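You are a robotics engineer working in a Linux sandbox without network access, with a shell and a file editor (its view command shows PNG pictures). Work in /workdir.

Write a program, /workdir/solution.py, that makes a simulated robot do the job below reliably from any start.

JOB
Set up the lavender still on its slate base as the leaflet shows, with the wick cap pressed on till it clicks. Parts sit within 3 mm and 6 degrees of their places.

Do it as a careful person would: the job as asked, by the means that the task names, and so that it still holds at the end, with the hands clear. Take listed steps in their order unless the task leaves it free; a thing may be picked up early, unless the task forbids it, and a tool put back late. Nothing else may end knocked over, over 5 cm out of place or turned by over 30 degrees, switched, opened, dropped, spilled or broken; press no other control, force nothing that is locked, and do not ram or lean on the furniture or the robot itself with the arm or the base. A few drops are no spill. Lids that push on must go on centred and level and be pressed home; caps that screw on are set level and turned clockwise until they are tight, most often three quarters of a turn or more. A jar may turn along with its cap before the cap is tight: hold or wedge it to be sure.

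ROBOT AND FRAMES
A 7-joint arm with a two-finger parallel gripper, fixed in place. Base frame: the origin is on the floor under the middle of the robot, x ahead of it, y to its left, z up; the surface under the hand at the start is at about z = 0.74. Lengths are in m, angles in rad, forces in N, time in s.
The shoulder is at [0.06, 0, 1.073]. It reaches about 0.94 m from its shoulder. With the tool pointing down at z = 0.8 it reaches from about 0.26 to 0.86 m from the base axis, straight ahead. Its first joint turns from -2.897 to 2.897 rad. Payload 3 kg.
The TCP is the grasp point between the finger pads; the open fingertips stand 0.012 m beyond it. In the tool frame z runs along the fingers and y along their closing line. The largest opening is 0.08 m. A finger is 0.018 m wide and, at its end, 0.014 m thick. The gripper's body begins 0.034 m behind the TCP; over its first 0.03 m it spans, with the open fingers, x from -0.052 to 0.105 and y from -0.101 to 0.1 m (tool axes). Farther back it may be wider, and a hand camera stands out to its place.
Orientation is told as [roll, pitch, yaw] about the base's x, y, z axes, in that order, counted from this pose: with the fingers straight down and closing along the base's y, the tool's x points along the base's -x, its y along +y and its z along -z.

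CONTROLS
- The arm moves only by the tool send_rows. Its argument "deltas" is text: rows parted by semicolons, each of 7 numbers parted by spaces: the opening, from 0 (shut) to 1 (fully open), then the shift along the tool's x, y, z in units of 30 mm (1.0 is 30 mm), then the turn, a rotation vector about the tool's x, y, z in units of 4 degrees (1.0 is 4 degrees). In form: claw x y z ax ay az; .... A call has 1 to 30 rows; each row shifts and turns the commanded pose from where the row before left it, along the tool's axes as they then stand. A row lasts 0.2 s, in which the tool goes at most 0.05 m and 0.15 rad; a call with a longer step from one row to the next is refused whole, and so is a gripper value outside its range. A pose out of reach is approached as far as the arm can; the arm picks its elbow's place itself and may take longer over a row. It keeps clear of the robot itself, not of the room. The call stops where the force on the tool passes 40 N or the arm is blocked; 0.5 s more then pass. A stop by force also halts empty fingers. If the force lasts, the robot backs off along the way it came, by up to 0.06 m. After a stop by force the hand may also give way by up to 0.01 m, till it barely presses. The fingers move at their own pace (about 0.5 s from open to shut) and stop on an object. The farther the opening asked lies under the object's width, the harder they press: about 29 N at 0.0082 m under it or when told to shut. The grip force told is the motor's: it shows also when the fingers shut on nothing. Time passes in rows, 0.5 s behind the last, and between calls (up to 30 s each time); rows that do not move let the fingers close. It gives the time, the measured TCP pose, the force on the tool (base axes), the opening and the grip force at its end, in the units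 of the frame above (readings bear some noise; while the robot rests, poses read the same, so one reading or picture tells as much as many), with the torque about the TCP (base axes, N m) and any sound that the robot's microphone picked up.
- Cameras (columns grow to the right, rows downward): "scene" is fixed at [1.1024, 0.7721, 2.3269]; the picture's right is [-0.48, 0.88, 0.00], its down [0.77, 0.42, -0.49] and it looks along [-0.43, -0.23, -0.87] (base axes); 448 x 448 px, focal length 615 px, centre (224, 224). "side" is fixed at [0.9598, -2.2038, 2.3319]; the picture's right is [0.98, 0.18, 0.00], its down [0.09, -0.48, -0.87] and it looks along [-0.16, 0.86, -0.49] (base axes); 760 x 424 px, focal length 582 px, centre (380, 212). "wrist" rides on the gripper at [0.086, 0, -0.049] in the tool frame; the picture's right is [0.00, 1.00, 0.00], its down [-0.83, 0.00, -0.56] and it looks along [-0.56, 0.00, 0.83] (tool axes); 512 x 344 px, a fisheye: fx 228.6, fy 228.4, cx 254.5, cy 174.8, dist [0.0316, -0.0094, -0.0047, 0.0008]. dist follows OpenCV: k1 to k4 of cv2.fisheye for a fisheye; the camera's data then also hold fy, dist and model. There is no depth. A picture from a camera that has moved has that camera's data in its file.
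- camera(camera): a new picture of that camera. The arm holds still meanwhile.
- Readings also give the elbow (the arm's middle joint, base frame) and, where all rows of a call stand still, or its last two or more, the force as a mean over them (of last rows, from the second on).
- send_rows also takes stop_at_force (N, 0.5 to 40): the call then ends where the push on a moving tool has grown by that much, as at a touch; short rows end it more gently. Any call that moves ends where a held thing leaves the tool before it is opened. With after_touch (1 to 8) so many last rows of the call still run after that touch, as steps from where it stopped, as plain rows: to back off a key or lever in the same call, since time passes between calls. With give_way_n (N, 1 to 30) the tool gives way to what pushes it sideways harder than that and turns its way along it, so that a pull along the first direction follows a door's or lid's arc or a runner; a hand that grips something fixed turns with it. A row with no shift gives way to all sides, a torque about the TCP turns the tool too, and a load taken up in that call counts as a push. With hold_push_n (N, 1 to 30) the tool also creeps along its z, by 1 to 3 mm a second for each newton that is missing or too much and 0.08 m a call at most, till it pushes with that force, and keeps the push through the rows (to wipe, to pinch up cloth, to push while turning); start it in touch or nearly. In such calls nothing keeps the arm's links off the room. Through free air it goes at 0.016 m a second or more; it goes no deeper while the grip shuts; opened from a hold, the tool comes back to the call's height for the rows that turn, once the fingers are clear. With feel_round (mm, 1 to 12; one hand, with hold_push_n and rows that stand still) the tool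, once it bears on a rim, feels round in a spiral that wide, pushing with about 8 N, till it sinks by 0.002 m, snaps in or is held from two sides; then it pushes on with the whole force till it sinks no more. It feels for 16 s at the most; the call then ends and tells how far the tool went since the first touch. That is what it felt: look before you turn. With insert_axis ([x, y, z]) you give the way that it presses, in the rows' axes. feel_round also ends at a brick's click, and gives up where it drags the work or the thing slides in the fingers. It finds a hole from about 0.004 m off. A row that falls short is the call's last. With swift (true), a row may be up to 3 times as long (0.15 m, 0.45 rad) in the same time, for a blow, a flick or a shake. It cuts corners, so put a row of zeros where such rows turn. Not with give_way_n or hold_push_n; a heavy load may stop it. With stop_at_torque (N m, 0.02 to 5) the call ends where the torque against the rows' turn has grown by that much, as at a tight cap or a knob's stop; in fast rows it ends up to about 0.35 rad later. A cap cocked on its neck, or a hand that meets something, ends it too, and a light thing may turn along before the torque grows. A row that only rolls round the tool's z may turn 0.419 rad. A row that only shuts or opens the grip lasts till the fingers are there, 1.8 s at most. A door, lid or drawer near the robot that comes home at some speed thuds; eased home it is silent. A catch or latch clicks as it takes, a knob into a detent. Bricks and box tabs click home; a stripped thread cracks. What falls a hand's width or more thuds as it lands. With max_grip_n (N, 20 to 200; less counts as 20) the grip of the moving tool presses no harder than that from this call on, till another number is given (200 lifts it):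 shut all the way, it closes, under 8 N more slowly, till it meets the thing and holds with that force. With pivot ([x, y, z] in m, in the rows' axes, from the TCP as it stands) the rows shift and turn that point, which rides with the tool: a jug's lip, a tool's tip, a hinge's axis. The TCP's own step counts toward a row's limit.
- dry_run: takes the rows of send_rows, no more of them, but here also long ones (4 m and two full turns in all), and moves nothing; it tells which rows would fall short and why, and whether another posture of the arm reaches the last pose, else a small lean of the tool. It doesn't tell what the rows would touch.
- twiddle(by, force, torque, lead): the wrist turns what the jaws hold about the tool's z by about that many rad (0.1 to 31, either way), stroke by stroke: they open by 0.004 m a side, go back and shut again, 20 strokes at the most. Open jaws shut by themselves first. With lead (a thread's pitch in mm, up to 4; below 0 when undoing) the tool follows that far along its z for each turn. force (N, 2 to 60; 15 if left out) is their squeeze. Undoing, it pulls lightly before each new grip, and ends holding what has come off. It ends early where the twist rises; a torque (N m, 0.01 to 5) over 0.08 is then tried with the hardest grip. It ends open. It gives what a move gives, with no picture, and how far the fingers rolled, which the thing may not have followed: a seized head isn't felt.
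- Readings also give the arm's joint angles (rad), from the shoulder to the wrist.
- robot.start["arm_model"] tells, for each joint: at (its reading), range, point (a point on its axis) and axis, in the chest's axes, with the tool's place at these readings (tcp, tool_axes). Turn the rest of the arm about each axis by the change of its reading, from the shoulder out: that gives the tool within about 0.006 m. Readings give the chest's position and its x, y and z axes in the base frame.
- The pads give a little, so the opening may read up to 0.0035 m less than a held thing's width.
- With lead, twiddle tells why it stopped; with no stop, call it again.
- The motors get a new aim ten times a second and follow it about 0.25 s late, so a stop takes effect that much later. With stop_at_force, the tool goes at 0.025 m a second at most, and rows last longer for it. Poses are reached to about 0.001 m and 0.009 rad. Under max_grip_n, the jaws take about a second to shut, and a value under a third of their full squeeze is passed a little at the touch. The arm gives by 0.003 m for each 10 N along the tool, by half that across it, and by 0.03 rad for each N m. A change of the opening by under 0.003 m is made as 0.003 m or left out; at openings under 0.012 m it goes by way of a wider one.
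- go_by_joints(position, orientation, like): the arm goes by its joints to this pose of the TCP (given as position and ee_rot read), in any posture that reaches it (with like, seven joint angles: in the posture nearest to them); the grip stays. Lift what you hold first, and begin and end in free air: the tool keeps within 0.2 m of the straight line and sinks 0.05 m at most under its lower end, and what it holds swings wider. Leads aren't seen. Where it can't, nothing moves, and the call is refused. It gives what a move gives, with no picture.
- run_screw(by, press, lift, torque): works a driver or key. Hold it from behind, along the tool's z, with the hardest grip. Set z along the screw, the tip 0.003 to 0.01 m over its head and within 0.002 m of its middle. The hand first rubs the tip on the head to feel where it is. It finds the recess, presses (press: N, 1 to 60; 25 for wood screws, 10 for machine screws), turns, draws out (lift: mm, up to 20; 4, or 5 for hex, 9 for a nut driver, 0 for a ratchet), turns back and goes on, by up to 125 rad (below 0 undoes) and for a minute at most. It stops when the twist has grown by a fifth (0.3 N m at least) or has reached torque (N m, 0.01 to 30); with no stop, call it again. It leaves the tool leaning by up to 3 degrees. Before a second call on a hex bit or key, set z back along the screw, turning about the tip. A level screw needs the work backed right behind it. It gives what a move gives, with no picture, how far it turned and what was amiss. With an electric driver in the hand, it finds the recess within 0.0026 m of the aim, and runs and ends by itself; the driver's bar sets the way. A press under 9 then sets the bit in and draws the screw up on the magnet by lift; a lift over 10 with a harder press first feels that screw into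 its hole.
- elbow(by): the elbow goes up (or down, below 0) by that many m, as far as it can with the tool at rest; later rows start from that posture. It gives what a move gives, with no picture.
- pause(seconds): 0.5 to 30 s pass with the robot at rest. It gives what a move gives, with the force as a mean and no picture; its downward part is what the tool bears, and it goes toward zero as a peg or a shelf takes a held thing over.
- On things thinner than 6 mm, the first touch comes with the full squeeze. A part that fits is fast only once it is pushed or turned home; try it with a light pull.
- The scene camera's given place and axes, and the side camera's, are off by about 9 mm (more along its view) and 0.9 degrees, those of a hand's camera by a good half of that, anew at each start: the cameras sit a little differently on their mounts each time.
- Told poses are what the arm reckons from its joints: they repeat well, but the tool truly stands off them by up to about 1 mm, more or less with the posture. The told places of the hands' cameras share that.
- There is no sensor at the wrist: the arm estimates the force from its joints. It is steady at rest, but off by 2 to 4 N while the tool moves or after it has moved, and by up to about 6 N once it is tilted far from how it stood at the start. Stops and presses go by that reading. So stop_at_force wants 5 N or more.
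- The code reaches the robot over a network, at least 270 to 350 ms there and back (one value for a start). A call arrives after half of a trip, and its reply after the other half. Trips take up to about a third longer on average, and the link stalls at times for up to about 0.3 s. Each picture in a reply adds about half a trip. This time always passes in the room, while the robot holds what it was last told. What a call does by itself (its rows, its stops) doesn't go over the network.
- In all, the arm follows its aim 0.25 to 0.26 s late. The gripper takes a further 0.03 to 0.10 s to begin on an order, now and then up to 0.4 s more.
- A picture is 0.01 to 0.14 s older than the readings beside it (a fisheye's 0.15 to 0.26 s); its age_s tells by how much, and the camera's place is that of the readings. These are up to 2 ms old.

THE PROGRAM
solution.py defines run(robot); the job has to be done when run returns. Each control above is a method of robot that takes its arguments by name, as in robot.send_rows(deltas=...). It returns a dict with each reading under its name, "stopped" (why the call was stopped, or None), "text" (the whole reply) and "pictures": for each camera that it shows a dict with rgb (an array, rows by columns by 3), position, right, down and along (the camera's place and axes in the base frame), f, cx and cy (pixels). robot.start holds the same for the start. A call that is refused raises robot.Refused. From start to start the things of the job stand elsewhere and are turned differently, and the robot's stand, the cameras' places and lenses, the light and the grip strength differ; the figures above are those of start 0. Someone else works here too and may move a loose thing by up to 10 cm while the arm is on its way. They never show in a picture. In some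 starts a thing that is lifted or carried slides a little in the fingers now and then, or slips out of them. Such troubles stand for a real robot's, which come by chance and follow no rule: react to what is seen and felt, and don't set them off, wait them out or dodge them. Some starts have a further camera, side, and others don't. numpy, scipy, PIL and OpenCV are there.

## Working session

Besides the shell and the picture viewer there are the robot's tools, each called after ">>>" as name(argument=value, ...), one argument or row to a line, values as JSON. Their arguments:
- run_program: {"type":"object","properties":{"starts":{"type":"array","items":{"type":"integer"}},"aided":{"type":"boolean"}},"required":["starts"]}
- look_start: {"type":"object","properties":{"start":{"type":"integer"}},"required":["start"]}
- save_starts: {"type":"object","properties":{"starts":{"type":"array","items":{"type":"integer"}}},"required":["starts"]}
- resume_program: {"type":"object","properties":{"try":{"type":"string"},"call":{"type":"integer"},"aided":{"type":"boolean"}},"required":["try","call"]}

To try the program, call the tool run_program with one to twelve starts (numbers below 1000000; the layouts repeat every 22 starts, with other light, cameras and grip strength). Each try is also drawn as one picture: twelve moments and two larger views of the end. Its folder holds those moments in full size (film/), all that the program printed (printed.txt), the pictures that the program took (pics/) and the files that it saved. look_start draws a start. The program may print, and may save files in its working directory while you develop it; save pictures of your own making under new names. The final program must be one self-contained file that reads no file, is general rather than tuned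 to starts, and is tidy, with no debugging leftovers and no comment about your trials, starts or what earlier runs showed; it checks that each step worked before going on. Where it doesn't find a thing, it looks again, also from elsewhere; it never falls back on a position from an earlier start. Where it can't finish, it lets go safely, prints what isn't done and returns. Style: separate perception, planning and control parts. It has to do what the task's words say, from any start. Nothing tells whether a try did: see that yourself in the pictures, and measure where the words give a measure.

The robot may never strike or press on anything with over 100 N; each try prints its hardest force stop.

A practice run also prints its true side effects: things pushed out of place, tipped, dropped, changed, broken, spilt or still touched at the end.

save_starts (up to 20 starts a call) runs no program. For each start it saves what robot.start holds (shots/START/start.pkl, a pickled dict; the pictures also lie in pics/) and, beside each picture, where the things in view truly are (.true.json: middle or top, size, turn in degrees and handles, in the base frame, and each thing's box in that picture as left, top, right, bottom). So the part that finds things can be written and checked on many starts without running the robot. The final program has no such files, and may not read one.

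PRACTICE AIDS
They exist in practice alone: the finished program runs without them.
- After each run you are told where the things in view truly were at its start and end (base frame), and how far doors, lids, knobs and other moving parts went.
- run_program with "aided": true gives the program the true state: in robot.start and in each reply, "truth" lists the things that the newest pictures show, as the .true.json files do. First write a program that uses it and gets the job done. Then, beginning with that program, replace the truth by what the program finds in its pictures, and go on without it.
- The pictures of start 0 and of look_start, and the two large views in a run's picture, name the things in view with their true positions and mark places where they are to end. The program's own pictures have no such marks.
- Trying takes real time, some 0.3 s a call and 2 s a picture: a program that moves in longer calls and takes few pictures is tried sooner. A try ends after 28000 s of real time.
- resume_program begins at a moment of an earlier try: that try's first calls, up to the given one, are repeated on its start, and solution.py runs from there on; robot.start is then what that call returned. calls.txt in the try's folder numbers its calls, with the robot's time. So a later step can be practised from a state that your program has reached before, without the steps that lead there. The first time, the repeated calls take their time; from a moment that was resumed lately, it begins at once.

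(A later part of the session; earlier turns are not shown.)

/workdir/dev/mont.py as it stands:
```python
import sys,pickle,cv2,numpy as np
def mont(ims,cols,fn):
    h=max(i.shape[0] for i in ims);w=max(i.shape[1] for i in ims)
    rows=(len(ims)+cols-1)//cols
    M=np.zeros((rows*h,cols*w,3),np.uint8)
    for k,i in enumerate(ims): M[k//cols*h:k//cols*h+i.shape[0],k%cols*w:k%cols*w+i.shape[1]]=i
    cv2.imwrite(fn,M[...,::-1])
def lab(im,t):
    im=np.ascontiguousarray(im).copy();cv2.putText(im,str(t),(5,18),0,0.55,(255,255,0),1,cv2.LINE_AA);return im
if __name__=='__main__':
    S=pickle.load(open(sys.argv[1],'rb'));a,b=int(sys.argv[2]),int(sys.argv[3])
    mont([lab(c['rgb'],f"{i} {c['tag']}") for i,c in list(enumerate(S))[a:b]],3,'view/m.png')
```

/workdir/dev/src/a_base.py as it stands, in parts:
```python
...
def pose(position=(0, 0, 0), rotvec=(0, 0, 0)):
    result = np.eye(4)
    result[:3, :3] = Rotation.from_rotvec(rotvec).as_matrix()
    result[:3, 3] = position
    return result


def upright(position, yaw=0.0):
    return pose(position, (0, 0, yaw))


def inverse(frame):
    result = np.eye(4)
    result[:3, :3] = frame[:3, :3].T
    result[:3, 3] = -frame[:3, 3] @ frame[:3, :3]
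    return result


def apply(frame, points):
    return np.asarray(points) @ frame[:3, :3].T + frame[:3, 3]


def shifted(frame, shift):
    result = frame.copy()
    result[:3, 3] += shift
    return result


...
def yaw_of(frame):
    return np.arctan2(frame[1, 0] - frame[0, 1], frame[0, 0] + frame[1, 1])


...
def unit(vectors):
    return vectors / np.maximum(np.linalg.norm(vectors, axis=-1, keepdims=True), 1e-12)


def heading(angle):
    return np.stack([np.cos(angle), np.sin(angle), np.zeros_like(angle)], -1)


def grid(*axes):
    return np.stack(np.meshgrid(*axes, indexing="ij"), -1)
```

```bash
cd /workdir; cat > dev/src/b_shapes.py <<'E'

# ======================================================================================
# Models of the things (tables in mm, from the middle of each thing's foot)
# ======================================================================================

SPACING = 2.5 * MM


def steps_between(first, last, spacing=SPACING):
    first, last = np.asarray(first, float), np.asarray(last, float)
    return np.linspace(first, last, int(np.linalg.norm(last - first) / spacing) + 2)


class Lathe:
    """A solid of revolution about an upright axis, from its (radius, height) corners."""

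    CELL = 0.25 * MM

    def __init__(self, colour, corners, at=(0, 0)):
        self.colour = colour
        self.origin = np.array([*at, 0]) * MM
        corners = np.array(corners, float) * MM
        count = max(24, int(2 * np.pi * corners[:, 0].max() / SPACING))
        outward = heading(np.linspace(0, 2 * np.pi, count + 1))
        sides = unit(np.roll(corners, -1, 0) - corners)
        faces = sides[:, ::-1] * [1, -1]
        sharp = np.sum(sides * np.roll(sides, 1, 0), 1) < np.cos(0.6)
        blended = unit(faces + np.roll(faces, 1, 0))

        def swept(section):
            return section[:, None, :1] * outward + section[:, None, 1:] * UP

        self.patches, self.creases = [], []
        for this, following in enumerate(np.roll(range(len(corners)), -1)):
            if corners[this, 0] + corners[following, 0] == 0:
                continue
            section = steps_between(corners[this], corners[following])
            ends = [faces[this] if sharp[k] else blended[k] for k in (this, following)]
            normals = unit(np.linspace(*ends, len(section)))
            self.patches.append((self.origin + swept(section), swept(normals)))
            if sharp[this] and corners[this, 0] > 0:
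                circle = self.origin + swept(section[:1])[0, 1:]
                self.creases.append((circle, np.cross(UP, outward[1:])))
        self.low = corners.min(0) - 2 * MM
        cells = grid(*map(np.arange, self.low, corners.max(0) + 2 * MM, [self.CELL] * 2))
        polygon = np.where(corners[:, :1] == 0, corners - [9 * MM, 0], corners)
        polygon = (polygon / MM).astype(np.float32)
        self.core = np.array([[cv2.pointPolygonTest(polygon, tuple(cell / MM), True) > 0.45
                               for cell in row] for row in cells])

    def holds(self, points):
        local = points - self.origin
        section = np.stack([np.hypot(local[:, 0], local[:, 1]), local[:, 2]], 1)
        index = np.rint((section - self.low) / self.CELL).astype(int)
        return self.core[tuple(np.clip(index, 0, np.array(self.core.shape) - 1).T)]


class Tube:
    """A round bar along a path."""

    def __init__(self, colour, path, radius):
        self.colour, self.radius = colour, radius * MM
        path = np.array(path, float) * MM
        reach = np.r_[0, np.cumsum(np.linalg.norm(np.diff(path, axis=0), axis=1))]

        def resampled(spacing):
            marks = steps_between(0, reach[-1], spacing)
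            return np.stack([np.interp(marks, reach, axis) for axis in path.T], 1)

        spine = resampled(SPACING)
        along = unit(np.gradient(spine, axis=0))
        least_used = np.eye(3)[np.abs(along).max(0).argmin()]
        first = unit(np.cross(along, least_used))
        angles = np.linspace(0, 2 * np.pi, 21)[:, None]
        normals = (first[:, None] * np.cos(angles)
                   + np.cross(along, first)[:, None] * np.sin(angles))
        points = spine[:, None] + self.radius * normals
        self.patches = [(points, normals)]
        self.creases = [(points[k, 1:], np.cross(along[k], normals[k, 1:])) for k in (0, -1)]
        self.spine = cKDTree(resampled(MM))

    def holds(self, points):
        distance, index = self.spine.query(points, distance_upper_bound=self.radius - 0.45 * MM)
        return np.isfinite(distance) & (index > 0) & (index < self.spine.n - 1)


class Block:
    """A box between two corners."""

    def __init__(self, colour, low, high, spacing=2 * SPACING):
        self.colour = colour
        self.low, self.high = np.array(low) * MM, np.array(high) * MM
        marks = [steps_between(*ends, spacing) for ends in zip(self.low, self.high)]
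        points = grid(*marks)
        self.patches, self.creases = [], []
        for axis, direction in enumerate(np.eye(3)):
            for end, sign in ((0, -1), (-1, 1)):
                face = np.take(points, end, axis)
                self.patches.append((face, np.broadcast_to(sign * direction, face.shape)))
            for first, second in itertools.product((0, -1), repeat=2):
                line = np.moveaxis(points, axis, 0)[:, first, second]
                self.creases.append((line, np.broadcast_to(direction, line.shape)))

    def holds(self, points):
        return np.all((points > self.low + 0.45 * MM) & (points < self.high - 0.45 * MM), 1)


class Shape:
    """A rigid thing made of solids. It looks the same again after a turn by `period`
    about its upright axis (0: after any turn)."""

    def __init__(self, *solids, period=0.0):
        self.solids, self.period = solids, period
        points, normals, colours, links = [], [], [], []
        for solid in solids:
            for patch, facing in solid.patches:
                index = len(colours) + np.arange(patch[..., 0].size).reshape(patch.shape[:2])
                links += [np.stack([index[1:].ravel(), index[:-1].ravel()], 1),
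                          np.stack([index[:, 1:].ravel(), index[:, :-1].ravel()], 1)]
                points.append(patch.reshape(-1, 3))
                normals.append(facing.reshape(-1, 3))
                colours += [solid.colour] * index.size
        self.points, self.normals = np.concatenate(points), np.concatenate(normals)
        self.colours, self.links = np.array(colours), np.concatenate(links)
        creases = [crease for solid in solids for crease in solid.creases]
        self.crease_points, self.crease_lines = map(np.concatenate, zip(*creases))
        self.low, self.high = self.points.min(0), self.points.max(0)
        self.middle = (self.low + self.high) / 2
        self.height = self.high[2]
        self.radius = np.linalg.norm(self.points[:, :2], axis=1).max()
        self.cloud = self.points[thinned(self.points, 4 * MM)]

    def blocks(self, starts, directions):
        """Which of these rays run through the thing."""
        with np.errstate(divide="ignore", invalid="ignore"):
            planes = (np.array([self.low, self.high])[:, None] - starts) / directions
        enter = np.maximum(planes.min(0).max(1), 0.5 * MM)
        length = np.maximum(np.nan_to_num(planes.max(0).min(1) - enter), 0)
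        counts = np.ceil(length / (1.5 * MM)).astype(int)
        ray = np.repeat(np.arange(len(starts)), counts)
        step = np.arange(len(ray)) - np.repeat(np.cumsum(counts) - counts, counts)
        samples = starts[ray] + (enter[ray] + step * 1.5 * MM)[:, None] * directions[ray]
        blocked = np.zeros(len(starts), bool)
        for solid in self.solids:
            blocked[ray[solid.holds(samples)]] = True
        return blocked

    def edges(self, eye):
        """Points of the creases and contours as seen from `eye`, hidden ones too, each
        with the direction across its edge."""
        facing = np.sum(self.normals * (eye - self.points), 1)
        first, second = self.links[facing[self.links[:, 0]] * facing[self.links[:, 1]] < 0].T
        share = (facing[first] / (facing[first] - facing[second]))[:, None]
        points = self.points[first] * (1 - share) + self.points[second] * share
        across = self.normals[first] * (1 - share) + self.normals[second] * share
        crease_across = np.cross(self.crease_lines, eye - self.crease_points)
        return (np.concatenate([points, self.crease_points]),
                unit(np.concatenate([across, crease_across])))


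def thinned(points, cell):
    """Indices that keep one point in each cell of this size."""
    return np.unique(np.floor(points / cell).astype(int), axis=0, return_index=True)[1]


class Body:
    """A shape at a pose."""

    def __init__(self, shape, frame):
        self.shape, self.frame = shape, frame

    def blocks(self, starts, directions):
        back = inverse(self.frame)
        return self.shape.blocks(apply(back, starts), directions @ back[:3, :3].T)

    def cloud(self):
        return apply(self.frame, self.shape.cloud)


def disc(radius, low, high):
    return [(0, low), (radius, low), (radius, high), (0, high)]


def hoop(inner, outer, low, high):
    return [(inner, low), (outer, low), (outer, high), (inner, high)]


def cup(inner, outer, low, floor, high):
    return [(0, low), (outer, low), (outer, high), (inner, high), (inner, floor), (0, floor)]

E
cat > dev/src/c_see.py <<'E'

# ======================================================================================
# Perception
# ======================================================================================

class View:
    """A picture of the hand camera, with the tool's pose and the opening at that time."""

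    def __init__(self, picture, tool, opening, mount):
        self.tool, self.opening = tool, opening
        self.camera = tool @ mount
        self.focal = np.array([picture["f"], picture.get("fy", picture["f"])])
        self.centre = np.array([picture["cx"], picture["cy"]])
        self.distortion = np.r_[picture["dist"][::-1], 1]
        self.rgb = cv2.GaussianBlur(np.asarray(picture["rgb"], np.float32), (0, 0), 0.6)
        self.size = np.array(self.rgb.shape[1::-1])
        dx, dy = (cv2.Sobel(self.rgb, -1, *order, scale=1 / 8) for order in ((1, 0), (0, 1)))
        tensor = np.stack([dx * dx - dy * dy, 2 * dx * dy], -1).sum(2)
        self.grain = max(np.median(np.sqrt((dx * dx + dy * dy).sum(2))), 1.0)
        self.ridges = tensor / ((dx * dx + dy * dy).sum(2)[..., None] + (4 * self.grain) ** 2)

    @property
    def eye(self):
        return self.camera[:3, 3]

    def project(self, points):
        local = apply(inverse(self.camera), points)
        off_axis = np.maximum(np.hypot(local[..., 0], local[..., 1]), 1e-9)
        angle = np.minimum(np.arctan2(off_axis, local[..., 2]), 1.6)
        scale = angle * np.polyval(self.distortion, angle ** 2) / off_axis
        return self.centre + self.focal * local[..., :2] * scale[..., None]

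    def shows(self, pixels):
        """Which pixels lie in the picture, inside the lens's circle and off the palm."""
        inside = np.all((pixels > 3) & (pixels < self.size - [4, PALM_ROWS]), -1)
        return inside & (np.linalg.norm(pixels - self.centre, axis=-1) < LENS_CIRCLE)

    def fingers(self):
        return [Body(FINGER, self.tool @ upright((0, 0, 0), turn) @ pose((0, self.opening / 2, 0)))
                for turn in (0, np.pi)]

    def sees(self, points, bodies):
        """Which points neither these bodies nor the fingers hide."""
        seen = self.shows(self.project(points))
        for body in [*bodies, *self.fingers()]:
            seen[seen] = ~body.blocks(points[seen], unit(self.eye - points[seen]))
        return seen


def sample(image, pixels, smooth=cv2.INTER_LINEAR):
    """The image's values at an array of (column, row) places."""
    places = pixels.reshape(-1, 2).astype(np.float32)
    count = len(places)
    places = np.resize(places, (count // 4096 + 1, min(4096, count + 1), 2))
    values = cv2.remap(image, places, None, smooth, borderMode=cv2.BORDER_REPLICATE)
    channels = image.shape[2:]
    return values.reshape(-1, *channels)[:count].reshape(*pixels.shape[:-1], *channels)


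class Outline:
    """The edges of a body that a view should show, in the body's own frame."""

    def __init__(self, view, body, others=(), cell=1.5):
        self.view = view
        eye = apply(inverse(body.frame), view.eye)
        points, across = body.shape.edges(eye)
        placed = apply(body.frame, points)
        seen = np.flatnonzero(view.sees(placed, [body, *others]))
        seen = seen[thinned(view.project(placed[seen]), cell)]
        self.points, self.across = points[seen], across[seen]
        self.pixels = view.project(placed[seen])
        self.normals = unit(view.project(apply(body.frame, self.points + 1e-4 * self.across))
                            - self.pixels)
        rays = unit(self.points - eye)
        aside = self.across * np.linalg.norm(self.points - eye, axis=1)[:, None] / view.focal[0]
        covered = [body.shape.blocks(self.points + side * 1.5 * aside - 0.2 * rays, rays)
                   for side in (1, -1)]
        self.outer = covered[0] != covered[1]
        self.weights = np.where(self.outer, 1.0, 0.5)

    def agreement(self, pixels):
        """How well the picture's edges run along the outline, were it at these pixels."""
        x, y = self.normals.T
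        ridges = sample(self.view.ridges, pixels)
        return (ridges[..., 0] * (x * x - y * y) + ridges[..., 1] * 2 * x * y) @ self.weights

    def measure(self, frame, reach):
        """For each point: how far (px) the picture's nearest edge lies from it, and how
        clear that edge is (0 to 1)."""
        pixels = self.view.project(apply(frame, self.points))
        offsets = np.arange(-reach - 0.75, reach + 1, 0.5)
        colours = sample(self.view.rgb, pixels[:, None] + offsets[:, None] * self.normals[:, None],
                         cv2.INTER_CUBIC)
        slope = np.linalg.norm(np.diff(colours, axis=1), axis=2) / 0.5
        before, middle, after = slope[:, :-2], slope[:, 1:-1], slope[:, 2:]
        places = offsets[1:-2] + 0.25
        peaks = middle * ((middle >= before) & (middle > after))
        best = np.argmax(np.sqrt(peaks) * np.exp(-(places / reach) ** 2), 1)
        before, peak, after = (array[np.arange(len(best)), best] for array in (before, peaks, after))
        fine = 0.25 * (after - before) / np.maximum(2 * peak - before - after, 1e-6)
        clarity = peak ** 2 / (peak ** 2 + (4 * self.view.grain) ** 2)
        return places[best] + np.clip(fine, -0.25, 0.25), clarity


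def nudged(body, change):
    """The body's frame after a shift and a turn (base axes) about its middle."""
    middle = apply(body.frame, body.shape.middle)
    return pose(middle + change[:3], change[3:]) @ shifted(body.frame, -middle)


def pixel_rates(outline, body):
    """How the outline's pixels move with each of the six changes of `nudged`."""
    here = outline.view.project(apply(body.frame, outline.points))
    return np.stack([outline.view.project(apply(nudged(body, change), outline.points)) - here
                     for change in 1e-4 * np.eye(6)], -1) / 1e-4


def search(body, views, shifts, others=()):
    """The one of these shifts at which the pictures' edges agree best with the body."""
    score, weight = np.zeros(len(shifts)), 1e-6
    for view in views:
        outline = Outline(view, body, others, cell=3)
        if len(outline.points):
            rates = pixel_rates(outline, body)[..., :3]
            score += outline.agreement(outline.pixels + np.einsum("pik,sk->spi", rates, shifts))
            weight += outline.weights.sum()
    best = score.argmax()
    return Body(body.shape, shifted(body.frame, shifts[best])), score[best] / weight


def refine(body, views, leeway, others=(), reaches=(3, 2, 1.5, 1.5)):
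    """Moves the body, within the leeway of the six changes, onto the pictures' edges.
    Gives it back with the share of its outer edges that the pictures show."""
    start, change, leeway = body, np.zeros(6), np.asarray(leeway, float)
    for round_, reach in enumerate(reaches):
        if round_ % 2 == 0:
            outlines = [Outline(view, body, others) for view in views]
            outlines = [outline for outline in outlines if len(outline.points)]
            if not outlines:
                return start, 0.0
        rates = np.concatenate([np.einsum("pi,pik->pk", o.normals, pixel_rates(o, body))
                                for o in outlines]) * leeway
        misses, clarity = map(np.concatenate, zip(*(o.measure(body.frame, reach) for o in outlines)))
        trust = clarity * np.concatenate([o.weights for o in outlines])
        step = np.zeros(6)
        for _ in range(6):
            weights = trust / (1 + ((misses - rates @ step) / (0.3 * reach)) ** 2) ** 2 / 4
            step = np.linalg.solve((rates.T * weights) @ rates + np.eye(6),
                                   (rates.T * weights) @ misses - change)
        change += step
        body = Body(body.shape, nudged(start, change * leeway))
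    outer = np.concatenate([o.outer for o in outlines])
    shown = clarity * (np.abs(misses - rates @ step) < 0.9)
    return body, shown[outer].sum() / max(outer.sum(), 20)

E
cat > dev/src/b2_parts.py <<'E'

def bends(corners, radius):
    """A path through these corners with each one rounded off."""
    corners = np.array(corners, float)
    path = [corners[0]]
    share = np.linspace(0, 1, 9)[:, None]
    for before, corner, after in zip(corners, corners[1:], corners[2:]):
        first, last = (corner + radius * unit(end - corner) for end in (before, after))
        path += list((1 - share) ** 2 * first + 2 * share * (1 - share) * corner + share ** 2 * last)
    return path + [corners[-1]]


def helix(radius, low, high, turns):
    angles = np.linspace(-2 * np.pi * turns, 0, 200)
    return radius * heading(angles) + np.linspace(low, high, 200)[:, None] * UP


LUGS = 48 * heading(np.radians([90, 210, 330]))

BURNER = Shape(Lathe("brass", [(0, 0), (20, 0), (20, 19), (17, 21.5), (8.7, 21.5), (8.7, 29), (0, 29)]))
BEAKER = Shape(Lathe("grey", cup(17, 20, 0, 3, 42)))
CAP = Shape(Lathe("grey", [(0, 0), (13, 0), (13, 14), (3, 17), (3, 25), (0, 25)]))
LEG = Shape(Lathe("black", disc(7, 9, 60)), Lathe("grey", [(0, 60), (4.3, 60), (4.3, 70), (2.5, 72), (0, 72)]))
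RING = Shape(Lathe("black", hoop(43, 49, 0, 14)),
             *(Lathe("black", disc(10, 0, 14), at=lug[:2]) for lug in LUGS), period=2 * np.pi / 3)
BOILER = Shape(Lathe("copper", [(0, 0), (42, 0), (50, 10), (54, 22), (54, 34), (50, 45), (41, 54), (28, 60),
                                (28, 74), (24.5, 74), (24.5, 55), (0, 55)]))
BUCKET = Shape(Lathe("copper", cup(47.5, 51, 0, 5, 70)))
COLUMN = Shape(Lathe("copper", [(0, 0), (23, 0), (23, 10), (28, 10), (28, 52), (24.5, 52), (24.5, 14), (0, 14)]))
CARTRIDGE = Shape(Lathe("grey", disc(22, 0, 20)), Lathe("purple", disc(20, 20, 26)))
HEAD = Shape(Lathe("copper", [(0, 0), (23, 0), (23, 10), (28, 10), (30, 20), (29, 29), (24, 37), (16, 43), (9.5, 46), (0, 46)]),
             Lathe("brass", cup(6, 9.5, 45, 46, 60)))
COIL = Shape(Tube("copper", helix(41, 4, 58, 5), 4), Tube("copper", [(41, 0, 58), (0, 0, 58)], 4),
             Lathe("copper", disc(9.5, 54, 70)), Lathe("brass", cup(6, 9.5, 70, 72, 86)), period=2 * np.pi)
PIPE = Shape(Tube("copper", bends([(-72.5, 0, 70), (-72.5, 0, 110), (72.5, 0, 52), (72.5, 0, 0)], 14), 5),
             Tube("wood", [(-30, 0, 93), (10, 0, 77)], 9), period=2 * np.pi)
FINGER = Shape(Block("black", (-11, 0, -12), (11, 17, 14)), Block("grey", (-13, 0, -36), (13, 30, -10)))

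CAMERA_MOUNT = pose((0.086, 0, -0.0494), Rotation.from_matrix(
    [[0, -0.8265, -0.563], [1, 0, 0], [0, -0.563, 0.8265]]).as_rotvec())
PALM_ROWS = 24
LENS_CIRCLE = 255

E
cat > dev/build.sh <<'E'
cd /workdir; cat $(ls dev/src/*.py | LC_ALL=C sort) > dev/sol.py
E
mv dev/src/b_shapes.py dev/src/b1_shapes.py; sh dev/build.sh
cat > dev/tools.py <<'E'
import sys,pickle,time;sys.path.insert(0,'/workdir/dev')
from sol import *
from mont import mont,lab
np.set_printoptions(precision=2,suppress=True,linewidth=170)
def told(c):
    T=np.eye(4);T[:3,:3]=Rotation.from_matrix(np.array([c['right'],c['down'],c['along']]).T).as_matrix();T[:3,3]=c['position'];return T
def load(path,x=np.zeros(6)):
    S=pickle.load(open(path,'rb'))
    e=np.median([(told(c)@inverse(CAMERA_MOUNT))[:3,3]-c['tcp'] for c in S],0)
    mount=CAMERA_MOUNT@pose(x[:3],-x[3:])
    V=[View(c,shifted(told(c)@inverse(CAMERA_MOUNT),-e),c['width'],mount) for c in S]
    for v,c in zip(V,S): v.raw=c
    return V
def overlay(v,bodies,others=(),size=490,pad=1.25,flip=False,gamma=0.75,box=None):
    px=np.concatenate([v.project(b.cloud()) for b in bodies])
    c=(px.min(0)+px.max(0))/2;h=min((px.max(0)-px.min(0)).max()/2*pad+3,260)
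    if box is not None: c,h=np.array(box[:2]),box[2]
    k=size/(2*h)
    M=np.array([[k,0,size/2-k*c[0]],[0,k,size/2-k*c[1]]])
    im=cv2.warpAffine(np.clip(v.rgb,0,255),M,(size,size),flags=cv2.INTER_CUBIC)
    im=(255*(np.clip(im,0,255)/255)**gamma).astype(np.uint8)
    for b in bodies:
        o=Outline(v,b,[*others,*[q for q in bodies if q is not b]])
        for p,ou in zip(o.pixels@M[:,:2].T+M[:,2],o.outer):
            cv2.circle(im,tuple(np.rint(p*8).astype(int)),8,(0,255,0) if ou else (0,200,255),-1,cv2.LINE_AA,3)
    return im[::-1,::-1].copy() if flip else im
E
cat > dev/f1.py <<'E'
from tools import *
t=time.time()
V=load('runs/005_start0/shots.pkl',np.load('dev/x0.npy'));print(time.time()-t)
G=grid(np.arange(-6,7.)*MM,np.arange(-6,7.)*MM,[0]).reshape(-1,3)
L=[5*MM,5*MM,0,0,0,0]
items={'burner':(BURNER,(0.347,0.274),12),'cart':(CARTRIDGE,(0.382,0.338),15),'beaker':(BEAKER,(0.275,0.413),18),'cap':(CAP,(0.206,0.572),21),
'column':(COLUMN,(0.443,0.265),36),'boiler':(BOILER,(0.595,0.241),39),'head':(HEAD,(0.773,0.174),45),'bucket':(BUCKET,(0.562,0.043),48)}
ims=[]
for n in sys.argv[1:]:
    sh,xy,i=items[n];vs=V[i:i+3];t=time.time()
    b,s=search(Body(sh,upright((*xy,0.74))),vs,G);b,q=refine(b,vs,L)
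    print(n,b.frame[:3,3]*1000,round(s,2),round(q,2),round(time.time()-t,2))
    ims+=[overlay(v,[b],flip=True,size=400) for v in vs]
mont([ims[k] for j in range(3) for k in range(j,len(ims),3)],len(ims)//3,'view/m.png')
E
python dev/f1.py burner cart beaker cap
```

```text
1.1985955238342285
burner [347.36 274.03 740.  ] 0.51 0.68 0.02
cart [382.04 337.56 740.  ] 0.51 0.65 0.02
beaker [275.03 412.77 740.  ] 0.72 0.66 0.02
cap [206.2  575.28 740.  ] 0.44 0.51 0.02
```

View /workdir/view/m.png

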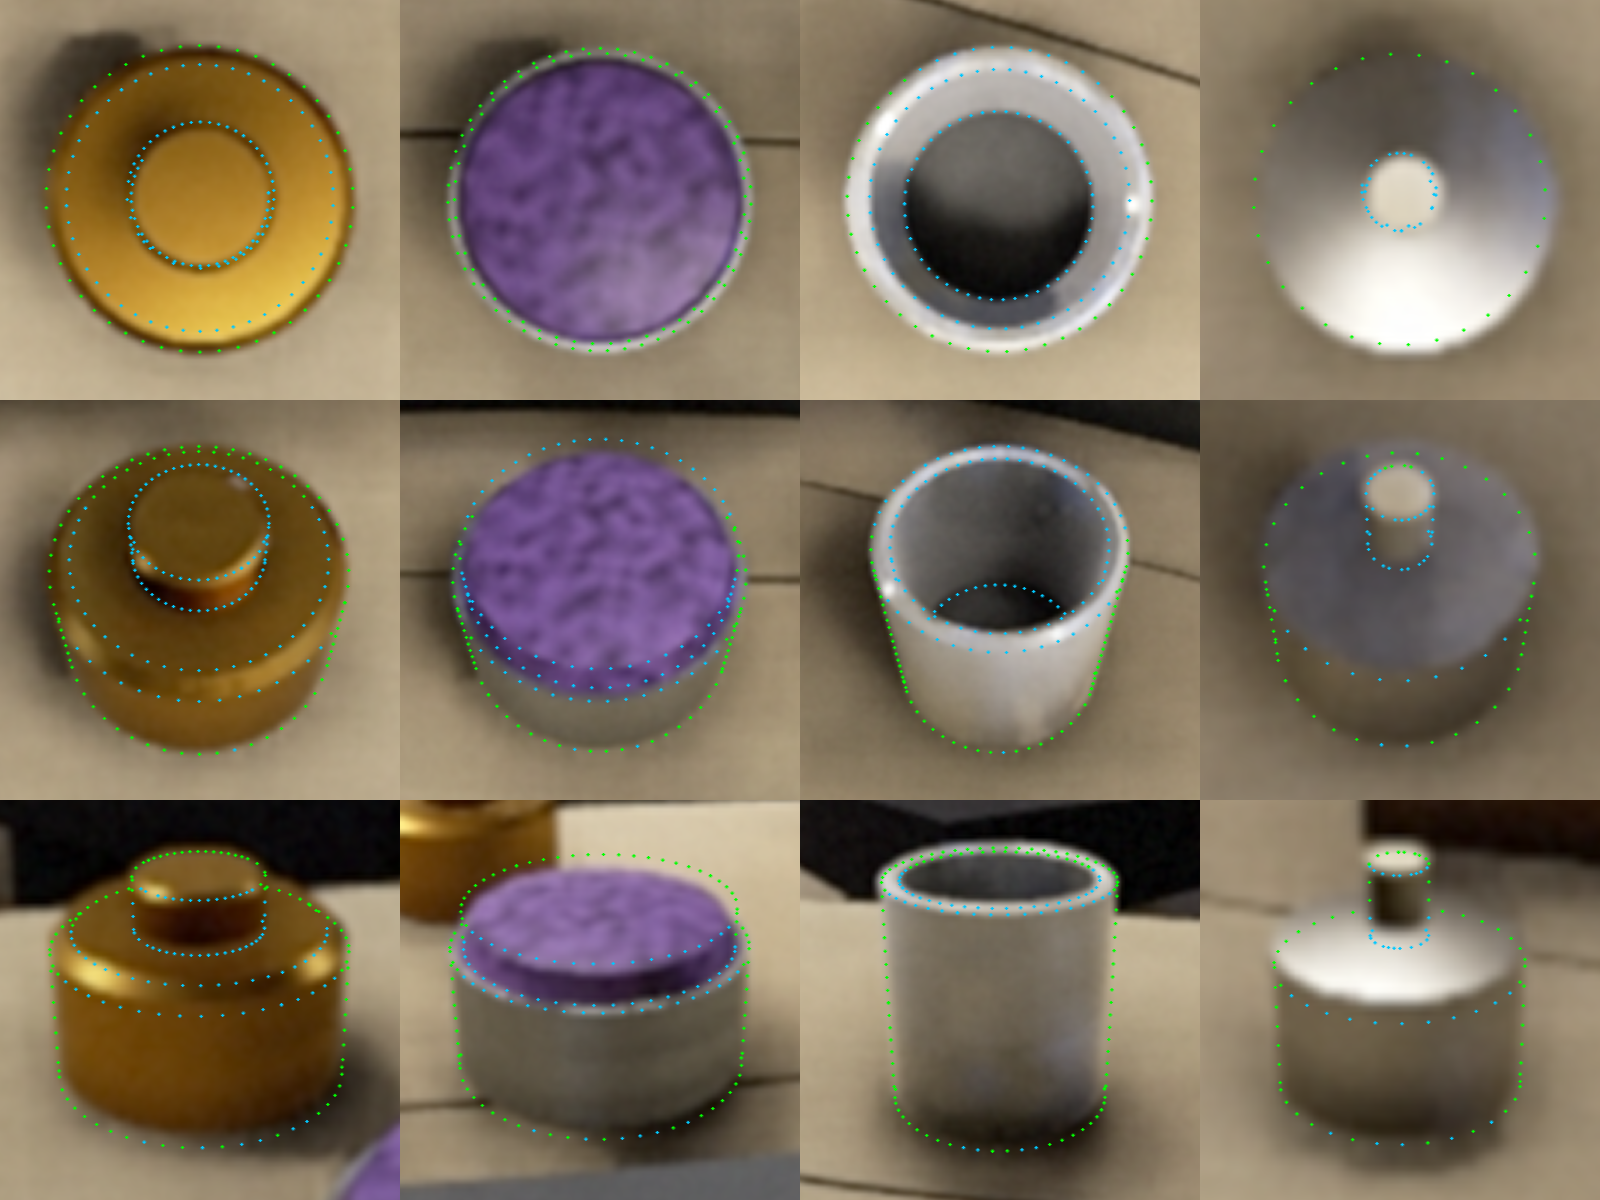

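```bash
cd /workdir; python - <<'E'
import re
p='dev/src/c_see.py';s=open(p).read()
s=s.replace("""        aside = self.across * np.linalg.norm(self.points - eye, axis=1)[:, None] / view.focal[0]
        covered = [body.shape.blocks(self.points + side * 1.5 * aside - 0.2 * rays, rays)
""","""        covered = [body.shape.blocks(self.points + side * 1.3 * MM * self.across - 0.2 * rays, rays)
""")
open(p,'w').write(s)
p='dev/src/b1_shapes.py';s=open(p).read()
s=s.replace("""        cells = grid(*map(np.arange, self.low, corners.max(0) + 2 * MM, [self.CELL] * 2))
        polygon = np.where(corners[:, :1] == 0, corners - [9 * MM, 0], corners)
        polygon = (polygon / MM).astype(np.float32)
        self.core = np.array([[cv2.pointPolygonTest(polygon, tuple(cell / MM), True) > 0.45
                               for cell in row] for row in cells])
""","""        filled = np.zeros(((corners.max(0) + 2 * MM - self.low) / self.CELL).astype(int), np.uint8)
        polygon = np.where(corners[:, :1] == 0, corners - [2 * MM, 0], corners)
        cv2.fillPoly(filled, [np.rint((polygon - self.low)[:, ::-1] / self.CELL).astype(int)], 1)
        self.core = ndimage.distance_transform_edt(filled) * self.CELL > 0.7 * MM
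""").replace("""        corners = np.array(corners, float) * MM
        count""","""        self.corners = corners = np.array(corners, float) * MM
        count""")
open(p,'w').write(s)
E
sh dev/build.sh
cat >> dev/tools.py <<'E'
def fitprofile(shape,obs,iters=5,view_sd=0.5,corner_sd=1.0,reach=(4,3,2,2,1.5),verbose=True):
    """obs: list of (frame, [views], leeway6, others). Fits the corners of all lathes."""
    L=[s for s in shape.solids if isinstance(s,Lathe)];other=[s for s in shape.solids if not isinstance(s,Lathe)]
    C0=[l.corners.copy() for l in L];C=[c.copy() for c in C0];off=np.cumsum([0]+[len(c) for c in C]);nc=off[-1]
    obs=[list(o) for o in obs];shifts={}
    for it in range(iters):
        sh=Shape(*[Lathe(l.colour,c/MM,at=l.origin[:2]/MM) for l,c in zip(L,C)],*other,period=shape.period)
        rows=[];nv=sum(len(o[1]) for o in obs);N=2*nc+6*len(obs)+3*nv;iv=0
        for io,(fr,vs,lee,oth) in enumerate(obs):
            for v in vs:
                sft=shifts.setdefault(iv,np.zeros(3));b=Body(sh,shifted(fr,sft));o=Outline(v,b,oth)
                if len(o.points):
                    m,cl=o.measure(b.frame,reach[min(it,len(reach)-1)]);R=np.einsum('pi,pik->pk',o.normals,pixel_rates(o,b))
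                    J=np.zeros((len(m),N));best=np.full(len(m),0.0004)
                    for il,(l,c) in enumerate(zip(L,C)):
                        q=o.points-l.origin;rz=np.c_[np.hypot(q[:,0],q[:,1]),q[:,2]];er=unit(q*[1,1,0])@b.frame[:3,:3].T
                        Jr=(R[:,:3]*er).sum(1);Jz=R[:,:3]@b.frame[:3,2]
                        for k in range(len(c)):
                            k2=(k+1)%len(c);d=c[k2]-c[k];t=np.clip((rz-c[k])@d/(d@d+1e-12),0,1);dist=np.linalg.norm(rz-c[k]-t[:,None]*d,axis=1)
                            s=dist<best;best[s]=dist[s];J[s,:2*nc]=0
                            for kk,w in((k,1-t),(k2,t)):
                                J[s,2*(off[il]+kk)]+=(w*Jr)[s]*corner_sd*MM;J[s,2*(off[il]+kk)+1]+=(w*Jz)[s]*corner_sd*MM
                    J[:,2*nc+6*io:2*nc+6*io+6]=R*lee;J[:,2*nc+6*len(obs)+3*iv:][:,:3]=R[:,:3]*view_sd*MM
                    rows.append((J,m,cl*o.weights))
                iv+=1
        J,m,w0=map(np.concatenate,zip(*rows));x=np.zeros(N);prior=np.zeros(N)
        prior[:2*nc]=(np.concatenate(C)-np.concatenate(C0)).ravel()/MM/corner_sd;prior[-3*nv:]=np.concatenate([shifts[i] for i in range(nv)])/MM/view_sd
        for _ in range(8):
            w=w0/(1+((m-J@x)/(0.35*reach[min(it,len(reach)-1)]))**2)**2/2
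            H=(J.T*w)@J+np.eye(N);x=np.linalg.solve(H,(J.T*w)@m-prior)
        for il in range(len(C)):
            d=x[2*off[il]:2*off[il+1]].reshape(-1,2)*corner_sd*MM;d[C[il][:,0]==0]=0;C[il]=C[il]+d
        for io,o in enumerate(obs): o[0]=nudged(Body(sh,o[0]),x[2*nc+6*io:][:6]*o[2])
        for i in range(nv): shifts[i]=shifts[i]+x[2*nc+6*len(obs)+3*i:][:3]*view_sd*MM
    sd=np.sqrt(np.diag(np.linalg.inv(H)))[:2*nc].reshape(-1,2)*corner_sd
    if verbose:
        for il,c in enumerate(C): print('  ',L[il].colour,' '.join(f'({r/MM:.1f}{"?" if s[0]>0.6*corner_sd else ""},{z/MM:.1f}{"?" if s[1]>0.6*corner_sd else ""})' for (r,z),s in zip(c,sd[off[il]:])))
    return Shape(*[Lathe(l.colour,c/MM,at=l.origin[:2]/MM) for l,c in zip(L,C)],*other,period=shape.period),obs,shifts
E
python - <<'E'
s=open('/workdir/dev/f1.py').read()
s=s.replace("    ims+=[overlay(v,[b],flip=True,size=400) for v in vs]","    sh,ob,sf=fitprofile(sh,[(b.frame,vs,np.array(L),[])],corner_sd=1.5,view_sd=0.3);print('   ',[(x*1000).round(1) for x in sf.values()])\n    ims+=[overlay(v,[Body(sh,shifted(ob[0][0],sf[k]))],flip=True,size=380,pad=1.15) for k,v in enumerate(vs)]")
open('/workdir/dev/f1.py','w').write(s)
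E
python dev/f1.py burner cart beaker cap;python dev/f1.py column boiler head bucket
```

```text
1.1970484256744385
burner [347.38 274.19 740.  ] 0.49 0.63 0.03
   brass (0.0?,0.0?) (19.6,0.9) (19.9,20.0) (18.0,22.5) (8.5,22.0) (7.9,29.3) (0.0?,29.0?)
    [array([ 0.2, -0. ,  0. ]), array([-0.2,  0.1, -0. ]), array([-0. , -0.1,  0.1])]
cart [382.05 337.57 740.  ] 0.49 0.6 0.02
   grey (0.0?,0.0?) (21.8,1.1) (22.1,19.9) (0.0?,20.0?)
   purple (0.0?,20.0?) (20.7,20.3) (18.9,24.1) (0.0?,26.0?)
    [array([ 0., -0., -0.]), array([-0.1,  0.1,  0. ]), array([ 0., -0., -0.])]
beaker [275.03 412.75 740.  ] 0.73 0.72 0.02
   grey (0.0?,0.0?) (19.8,0.7) (20.0,42.1) (16.8,42.0) (17.1,3.1?) (0.0?,3.0?)
    [array([-0.1,  0.1,  0. ]), array([0., 0., 0.]), array([ 0.1, -0.1,  0. ])]
cap [206.22 575.3  740.  ] 0.44 0.51 0.02
   grey (0.0?,0.0?) (12.8,0.2) (13.2,14.4) (2.4,17.6?) (3.0,25.5) (0.0?,25.0?)
    [array([ 0.2, -0. ,  0. ]), array([-0.1,  0.1,  0. ]), array([-0., -0.,  0.])]
1.010939121246338
column [446.74 264.41 740.  ] 0.59 0.71 0.03
   copper (0.0?,0.0?) (22.5,0.2?) (23.0?,10.0?) (27.8,9.5) (27.9,52.2) (24.2,51.4) (24.5,14.3?) (0.0?,14.0?)
    [array([-0. , -0.1, -0. ]), array([-0. ,  0.2,  0.1]), array([ 0.1, -0.1, -0.1])]
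boiler [594.85 240.37 740.  ] 0.58 0.63 0.06
   copper (0.0?,0.0?) (43.0?,-0.9?) (52.2,8.2) (53.5,22.0?) (54.0,34.2?) (49.6,44.7?) (41.2?,54.1?) (27.8,58.8) (27.9,74.7) (24.4,73.7) (24.9,55.0?) (0.0?,55.0?)
    [array([-0.1, -0.1,  0. ]), array([-0.1,  0.2, -0.1]), array([ 0.2, -0.1, -0.1])]
head [773.52 174.27 740.  ] 0.66 0.78 0.03
   copper (0.0?,0.0?) (22.5,0.5?) (23.0?,10.0?) (28.1,9.5) (30.0,20.4?) (29.3,28.7?) (24.1?,37.3?) (16.0?,42.9?) (9.5?,46.0?) (0.0?,46.0?)
   brass (0.0?,45.0?) (9.2,45.5) (9.5,59.8) (5.4,59.3) (5.8?,46.0?) (0.0?,46.0?)
    [array([ 0. , -0.1, -0. ]), array([-0. ,  0.1, -0. ]), array([-0., -0., -0.])]
bucket [562.15  43.   740.  ] 0.65 0.74 0.04
   copper (0.0?,0.0?) (50.5,0.9) (50.9,69.9) (47.7,70.2) (48.3,5.3?) (0.0?,5.0?)
    [array([ 0.1, -0.1,  0. ]), array([-0.1,  0.2, -0.1]), array([-0. , -0.1,  0.1])]
```

View /workdir/view/m.png

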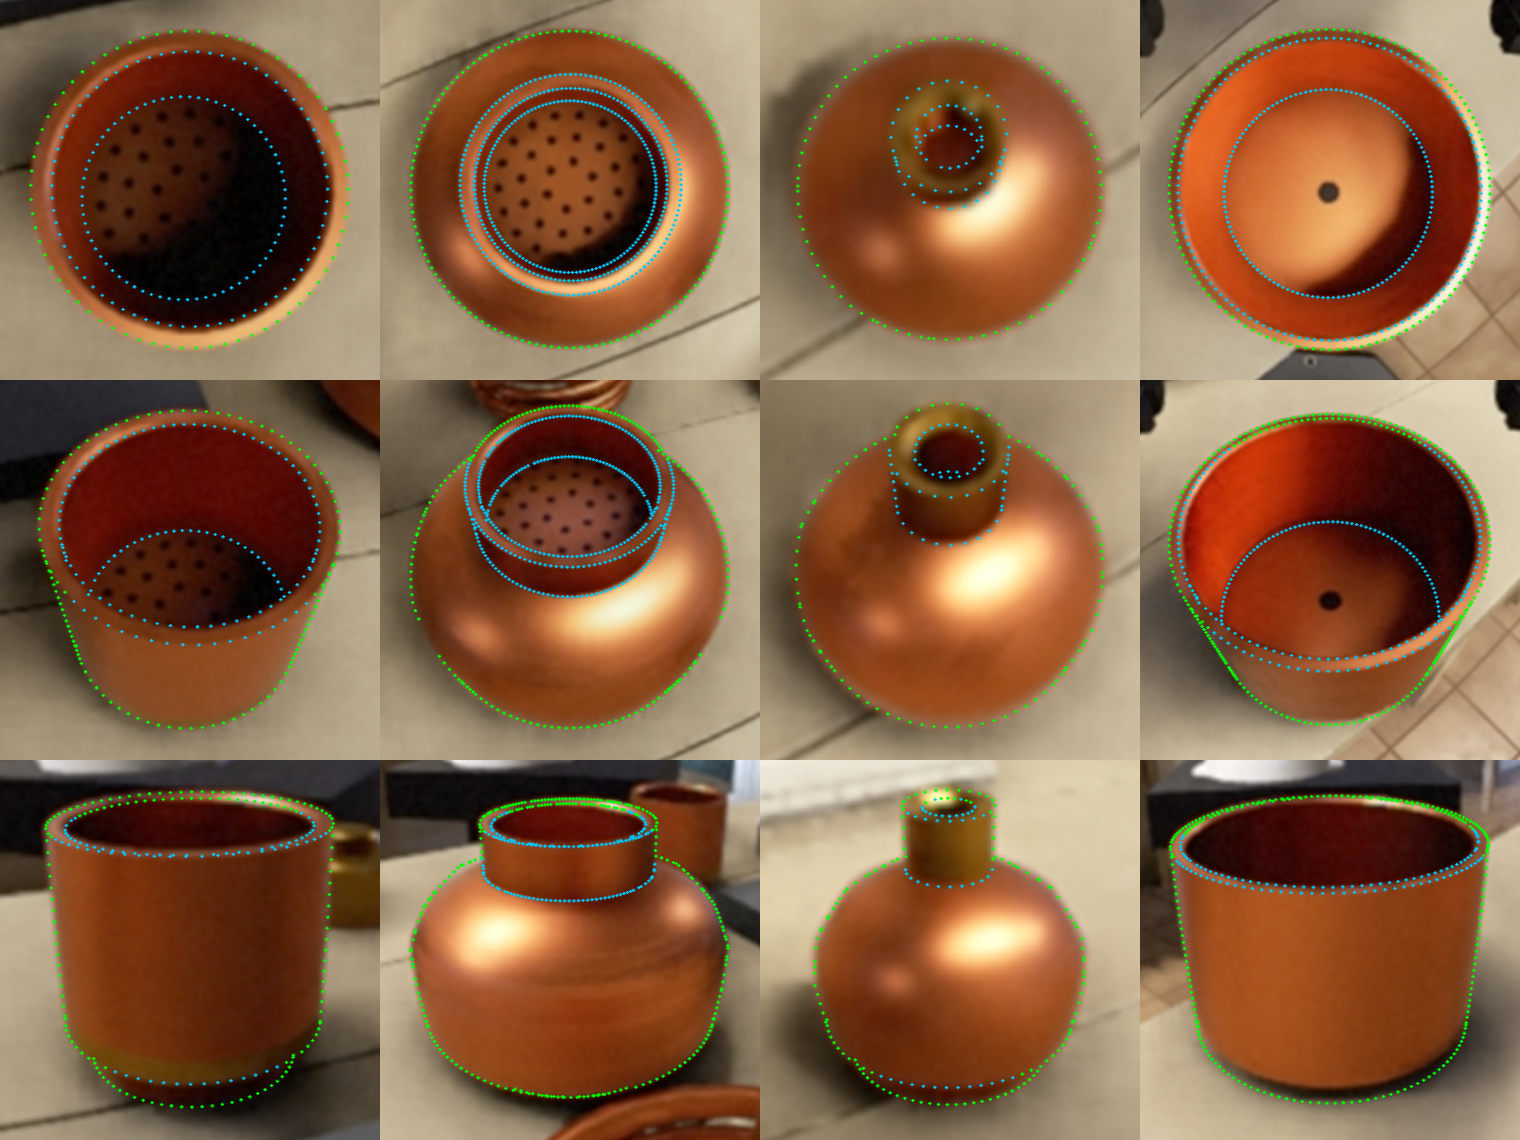

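```bash
cd /workdir; cat >> dev/tools.py <<'E'
def fitparams(make,p0,sd,obs,reaches=(6,4,3,2,2,1.5,1.5),verbose=True):
    """make(p)->Shape. obs: list of (frame, views, leeway, others)."""
    p0=np.array(p0,float);sd=np.ones(len(p0))*sd;p=p0.copy();obs=[list(o) for o in obs];n=len(p)
    for reach in reaches:
        sh=make(p);sp=[make(p+0.4*np.minimum(sd[k],1)*np.eye(n)[k]) for k in range(n)];rows=[];N=n+6*len(obs)
        for io,(fr,vs,lee,oth) in enumerate(obs):
            b=Body(sh,fr)
            for v in vs:
                o=Outline(v,b,oth)
                if not len(o.points): continue
                m,cl=o.measure(fr,reach);J=np.zeros((len(m),N));J[:,n+6*io:n+6*io+6]=np.einsum('pi,pik->pk',o.normals,pixel_rates(o,b))*lee
                eye=apply(inverse(fr),v.eye)
                def disp(s):
                    P,A=s.edges(eye);d,i=cKDTree(np.c_[P,0.002*A]).query(np.c_[o.points,0.002*o.across])
                    return ((v.project(apply(fr,P[i]))-o.pixels)*o.normals).sum(1)
                for k in range(n): J[:,k]=np.clip(disp(sp[k]),-2,2)/(0.4*min(sd[k],1))*sd[k]
                rows.append((J,m,cl*o.weights))
        J,m,w0=map(np.concatenate,zip(*rows));x=np.zeros(N);prior=np.zeros(N);prior[:n]=(p-p0)/sd
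        for _ in range(8):
            w=w0/(1+((m-J@x)/(0.4*reach))**2)**2/2;H=(J.T*w)@J+np.eye(N);x=np.linalg.solve(H,(J.T*w)@m-prior)
        p=p+x[:n]*sd
        for io,o in enumerate(obs): o[0]=nudged(Body(sh,o[0]),x[n+6*io:][:6]*o[2])
    if verbose: print('  p',p.round(2),'sd',(np.sqrt(np.diag(np.linalg.inv(H)))[:n]*sd).round(1))
    return make(p),obs,p
def searchyaw(sh,pos,vs,yaws,G,others=()):
    return max((search(Body(sh,upright(pos,y)),vs,G,others) for y in yaws),key=lambda r:r[1])
E
cat > dev/f2.py <<'E'
from tools import *
V=load('runs/005_start0/shots.pkl',np.load('dev/x0.npy'))
G=grid(np.arange(-8,9.)*MM,np.arange(-8,9.)*MM,[0]).reshape(-1,3)
L=np.array([5*MM,5*MM,0,0,0,0.1]);ims=[]
def ring(p): return Shape(Lathe("black", hoop(p[0],p[1],0,p[2])),*(Lathe("black", disc(p[3],0,p[4]), at=lug[:2]*p[5]/48) for lug in LUGS))
obs=[]
for xy,i in(((0.167,0.676),27),((0.57,0.557),33)):
    b,s=searchyaw(RING,(*xy,0.74),V[i:i+3],np.radians(np.arange(0,120,3)),G);obs.append((b.frame,V[i:i+3],L,[]))
sh,obs,p=fitparams(ring,[43,49,14,10,14,48],2,obs)
for o in obs: print(o[0][:3,3]*1000,np.degrees(yaw_of(o[0])))
ims+=[overlay(v,[Body(sh,obs[0][0])],flip=True,size=380,pad=1.1,gamma=0.45) for v in obs[0][1]]
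def leg(p): return Shape(Lathe("black", disc(p[0],p[1],p[2])), Lathe("grey", [(0,p[2]),(p[3],p[2]),(p[3],p[4]),(p[5],p[6]),(0,p[6])]))
obs=[];vs=V[24:27]
B=[Body(LEG,upright((*xy,0.749))) for xy in((0.066,0.529),(0.094,0.563),(0.097,0.503),(0.125,0.537),(0.128,0.478),(0.156,0.512))]
obs=[(b.frame,vs,L*[1,1,0,0,0,0],[q for q in B if q is not b]) for b in B]
sh,obs,p=fitparams(leg,[7,9,60,4.3,70,2.5,72],1.5,obs,reaches=(3,3,2,2,1.5))
ims+=[overlay(v,[Body(sh,o[0]) for o in obs],flip=True,size=380,pad=1.1,gamma=0.6) for v in vs]
def coil(p): return Shape(Tube("copper", helix(p[0],p[1],p[2],p[3]),p[4]), Tube("copper", [(p[0],0,p[2]),(0,0,p[5])],p[4]),Lathe("copper", disc(p[6],p[7],p[8])), Lathe("brass", cup(p[9],p[6],p[8],p[8]+1,p[10])))
vs=V[42:45]
best=max(((searchyaw(coil([r,4,h,n,3.5,h,9.5,54,70,6,86]),(0.722,0.302,0.74),vs,np.radians(np.arange(15,60,10)),G),r,h,n) for r in(37,39,41) for h in(50,54,58,62,66) for n in(3.5,4,4.5,5,5.5,6)),key=lambda t:t[0][1]);print(best[0][1],best[1:])
(b,s),r,h,n=best
sh,obs,p=fitparams(coil,[r,4,h,n,3.5,h,9.5,54,70,6,86],[2,2,2,0.1,1,2,1,3,3,1,1],[(b.frame,vs,L,[])],reaches=(3,3,2,2,1.5))
print(obs[0][0][:3,3]*1000,np.degrees(yaw_of(obs[0][0])))
ims+=[overlay(v,[Body(sh,obs[0][0])],flip=True,size=380,pad=1.1) for v in vs]
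def pipe(p):
    a,b=np.array([-72.5,0,p[0]]),np.array([72.5,0,p[1]]);u=unit(b-a)
    return Shape(Tube("copper", bends([(-72.5,0,80),a,b,(72.5,0,10)],p[2]),p[3]),Tube("wood",[a+p[4]*u,a+p[5]*u],p[6]))
vs=V[30:33];G2=grid(np.arange(-30,31.,2)*MM,np.arange(-30,31.,2)*MM,[0]).reshape(-1,3);p0=[110,52,14,5,45,90,9]
b,s=searchyaw(pipe(p0),(0.40,0.775,0.752),vs,np.radians(np.arange(0,360,4)),G2);b,s=searchyaw(pipe(p0),b.frame[:3,3],vs,yaw_of(b.frame)+np.radians(np.arange(-10,10,2)),G2)
sh,obs,p=fitparams(pipe,p0,[4,4,4,1,5,5,1],[(b.frame,vs,L,[])],reaches=(8,8,6,4,3,3,2,2,1.5))
print(obs[0][0][:3,3]*1000,np.degrees(yaw_of(obs[0][0])))
ims+=[overlay(v,[Body(sh,obs[0][0])],flip=True,size=380,pad=1.1) for v in vs]
mont([ims[k] for j in range(3) for k in range(j,len(ims),3)],len(ims)//3,'view/m.png')
E
python dev/f2.py
```

```text
  p [44.49 50.42 13.94  9.94 13.89 47.83] sd [0.1 0.1 0.1 0.1 0.2 0.1]
[163.92 673.47 740.  ] 67.37890463648567
[567.2  555.23 740.  ] 63.54370119098205
  p [ 6.82 11.49 61.38  3.9  70.43  2.9  72.42] sd [0.  0.3 0.2 0.1 0.4 0.1 0.2]
0.5582921397328785 (41, 50, 4)
  p [41.19  3.95 49.68  4.01  3.28 49.88  9.37 53.85 68.98  5.87 86.06] sd [0.1 0.6 0.2 0.  0.1 1.5 0.2 0.5 1.2 0.4 0.3]
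[715.84 304.53 740.  ] 24.822887439230247
  p [109.82  54.89  12.85   4.79  51.05  93.07   8.84] sd [0.4 0.4 1.3 0.1 0.5 0.4 0.2]
[396.09 789.59 752.  ] -43.95161284984785
```

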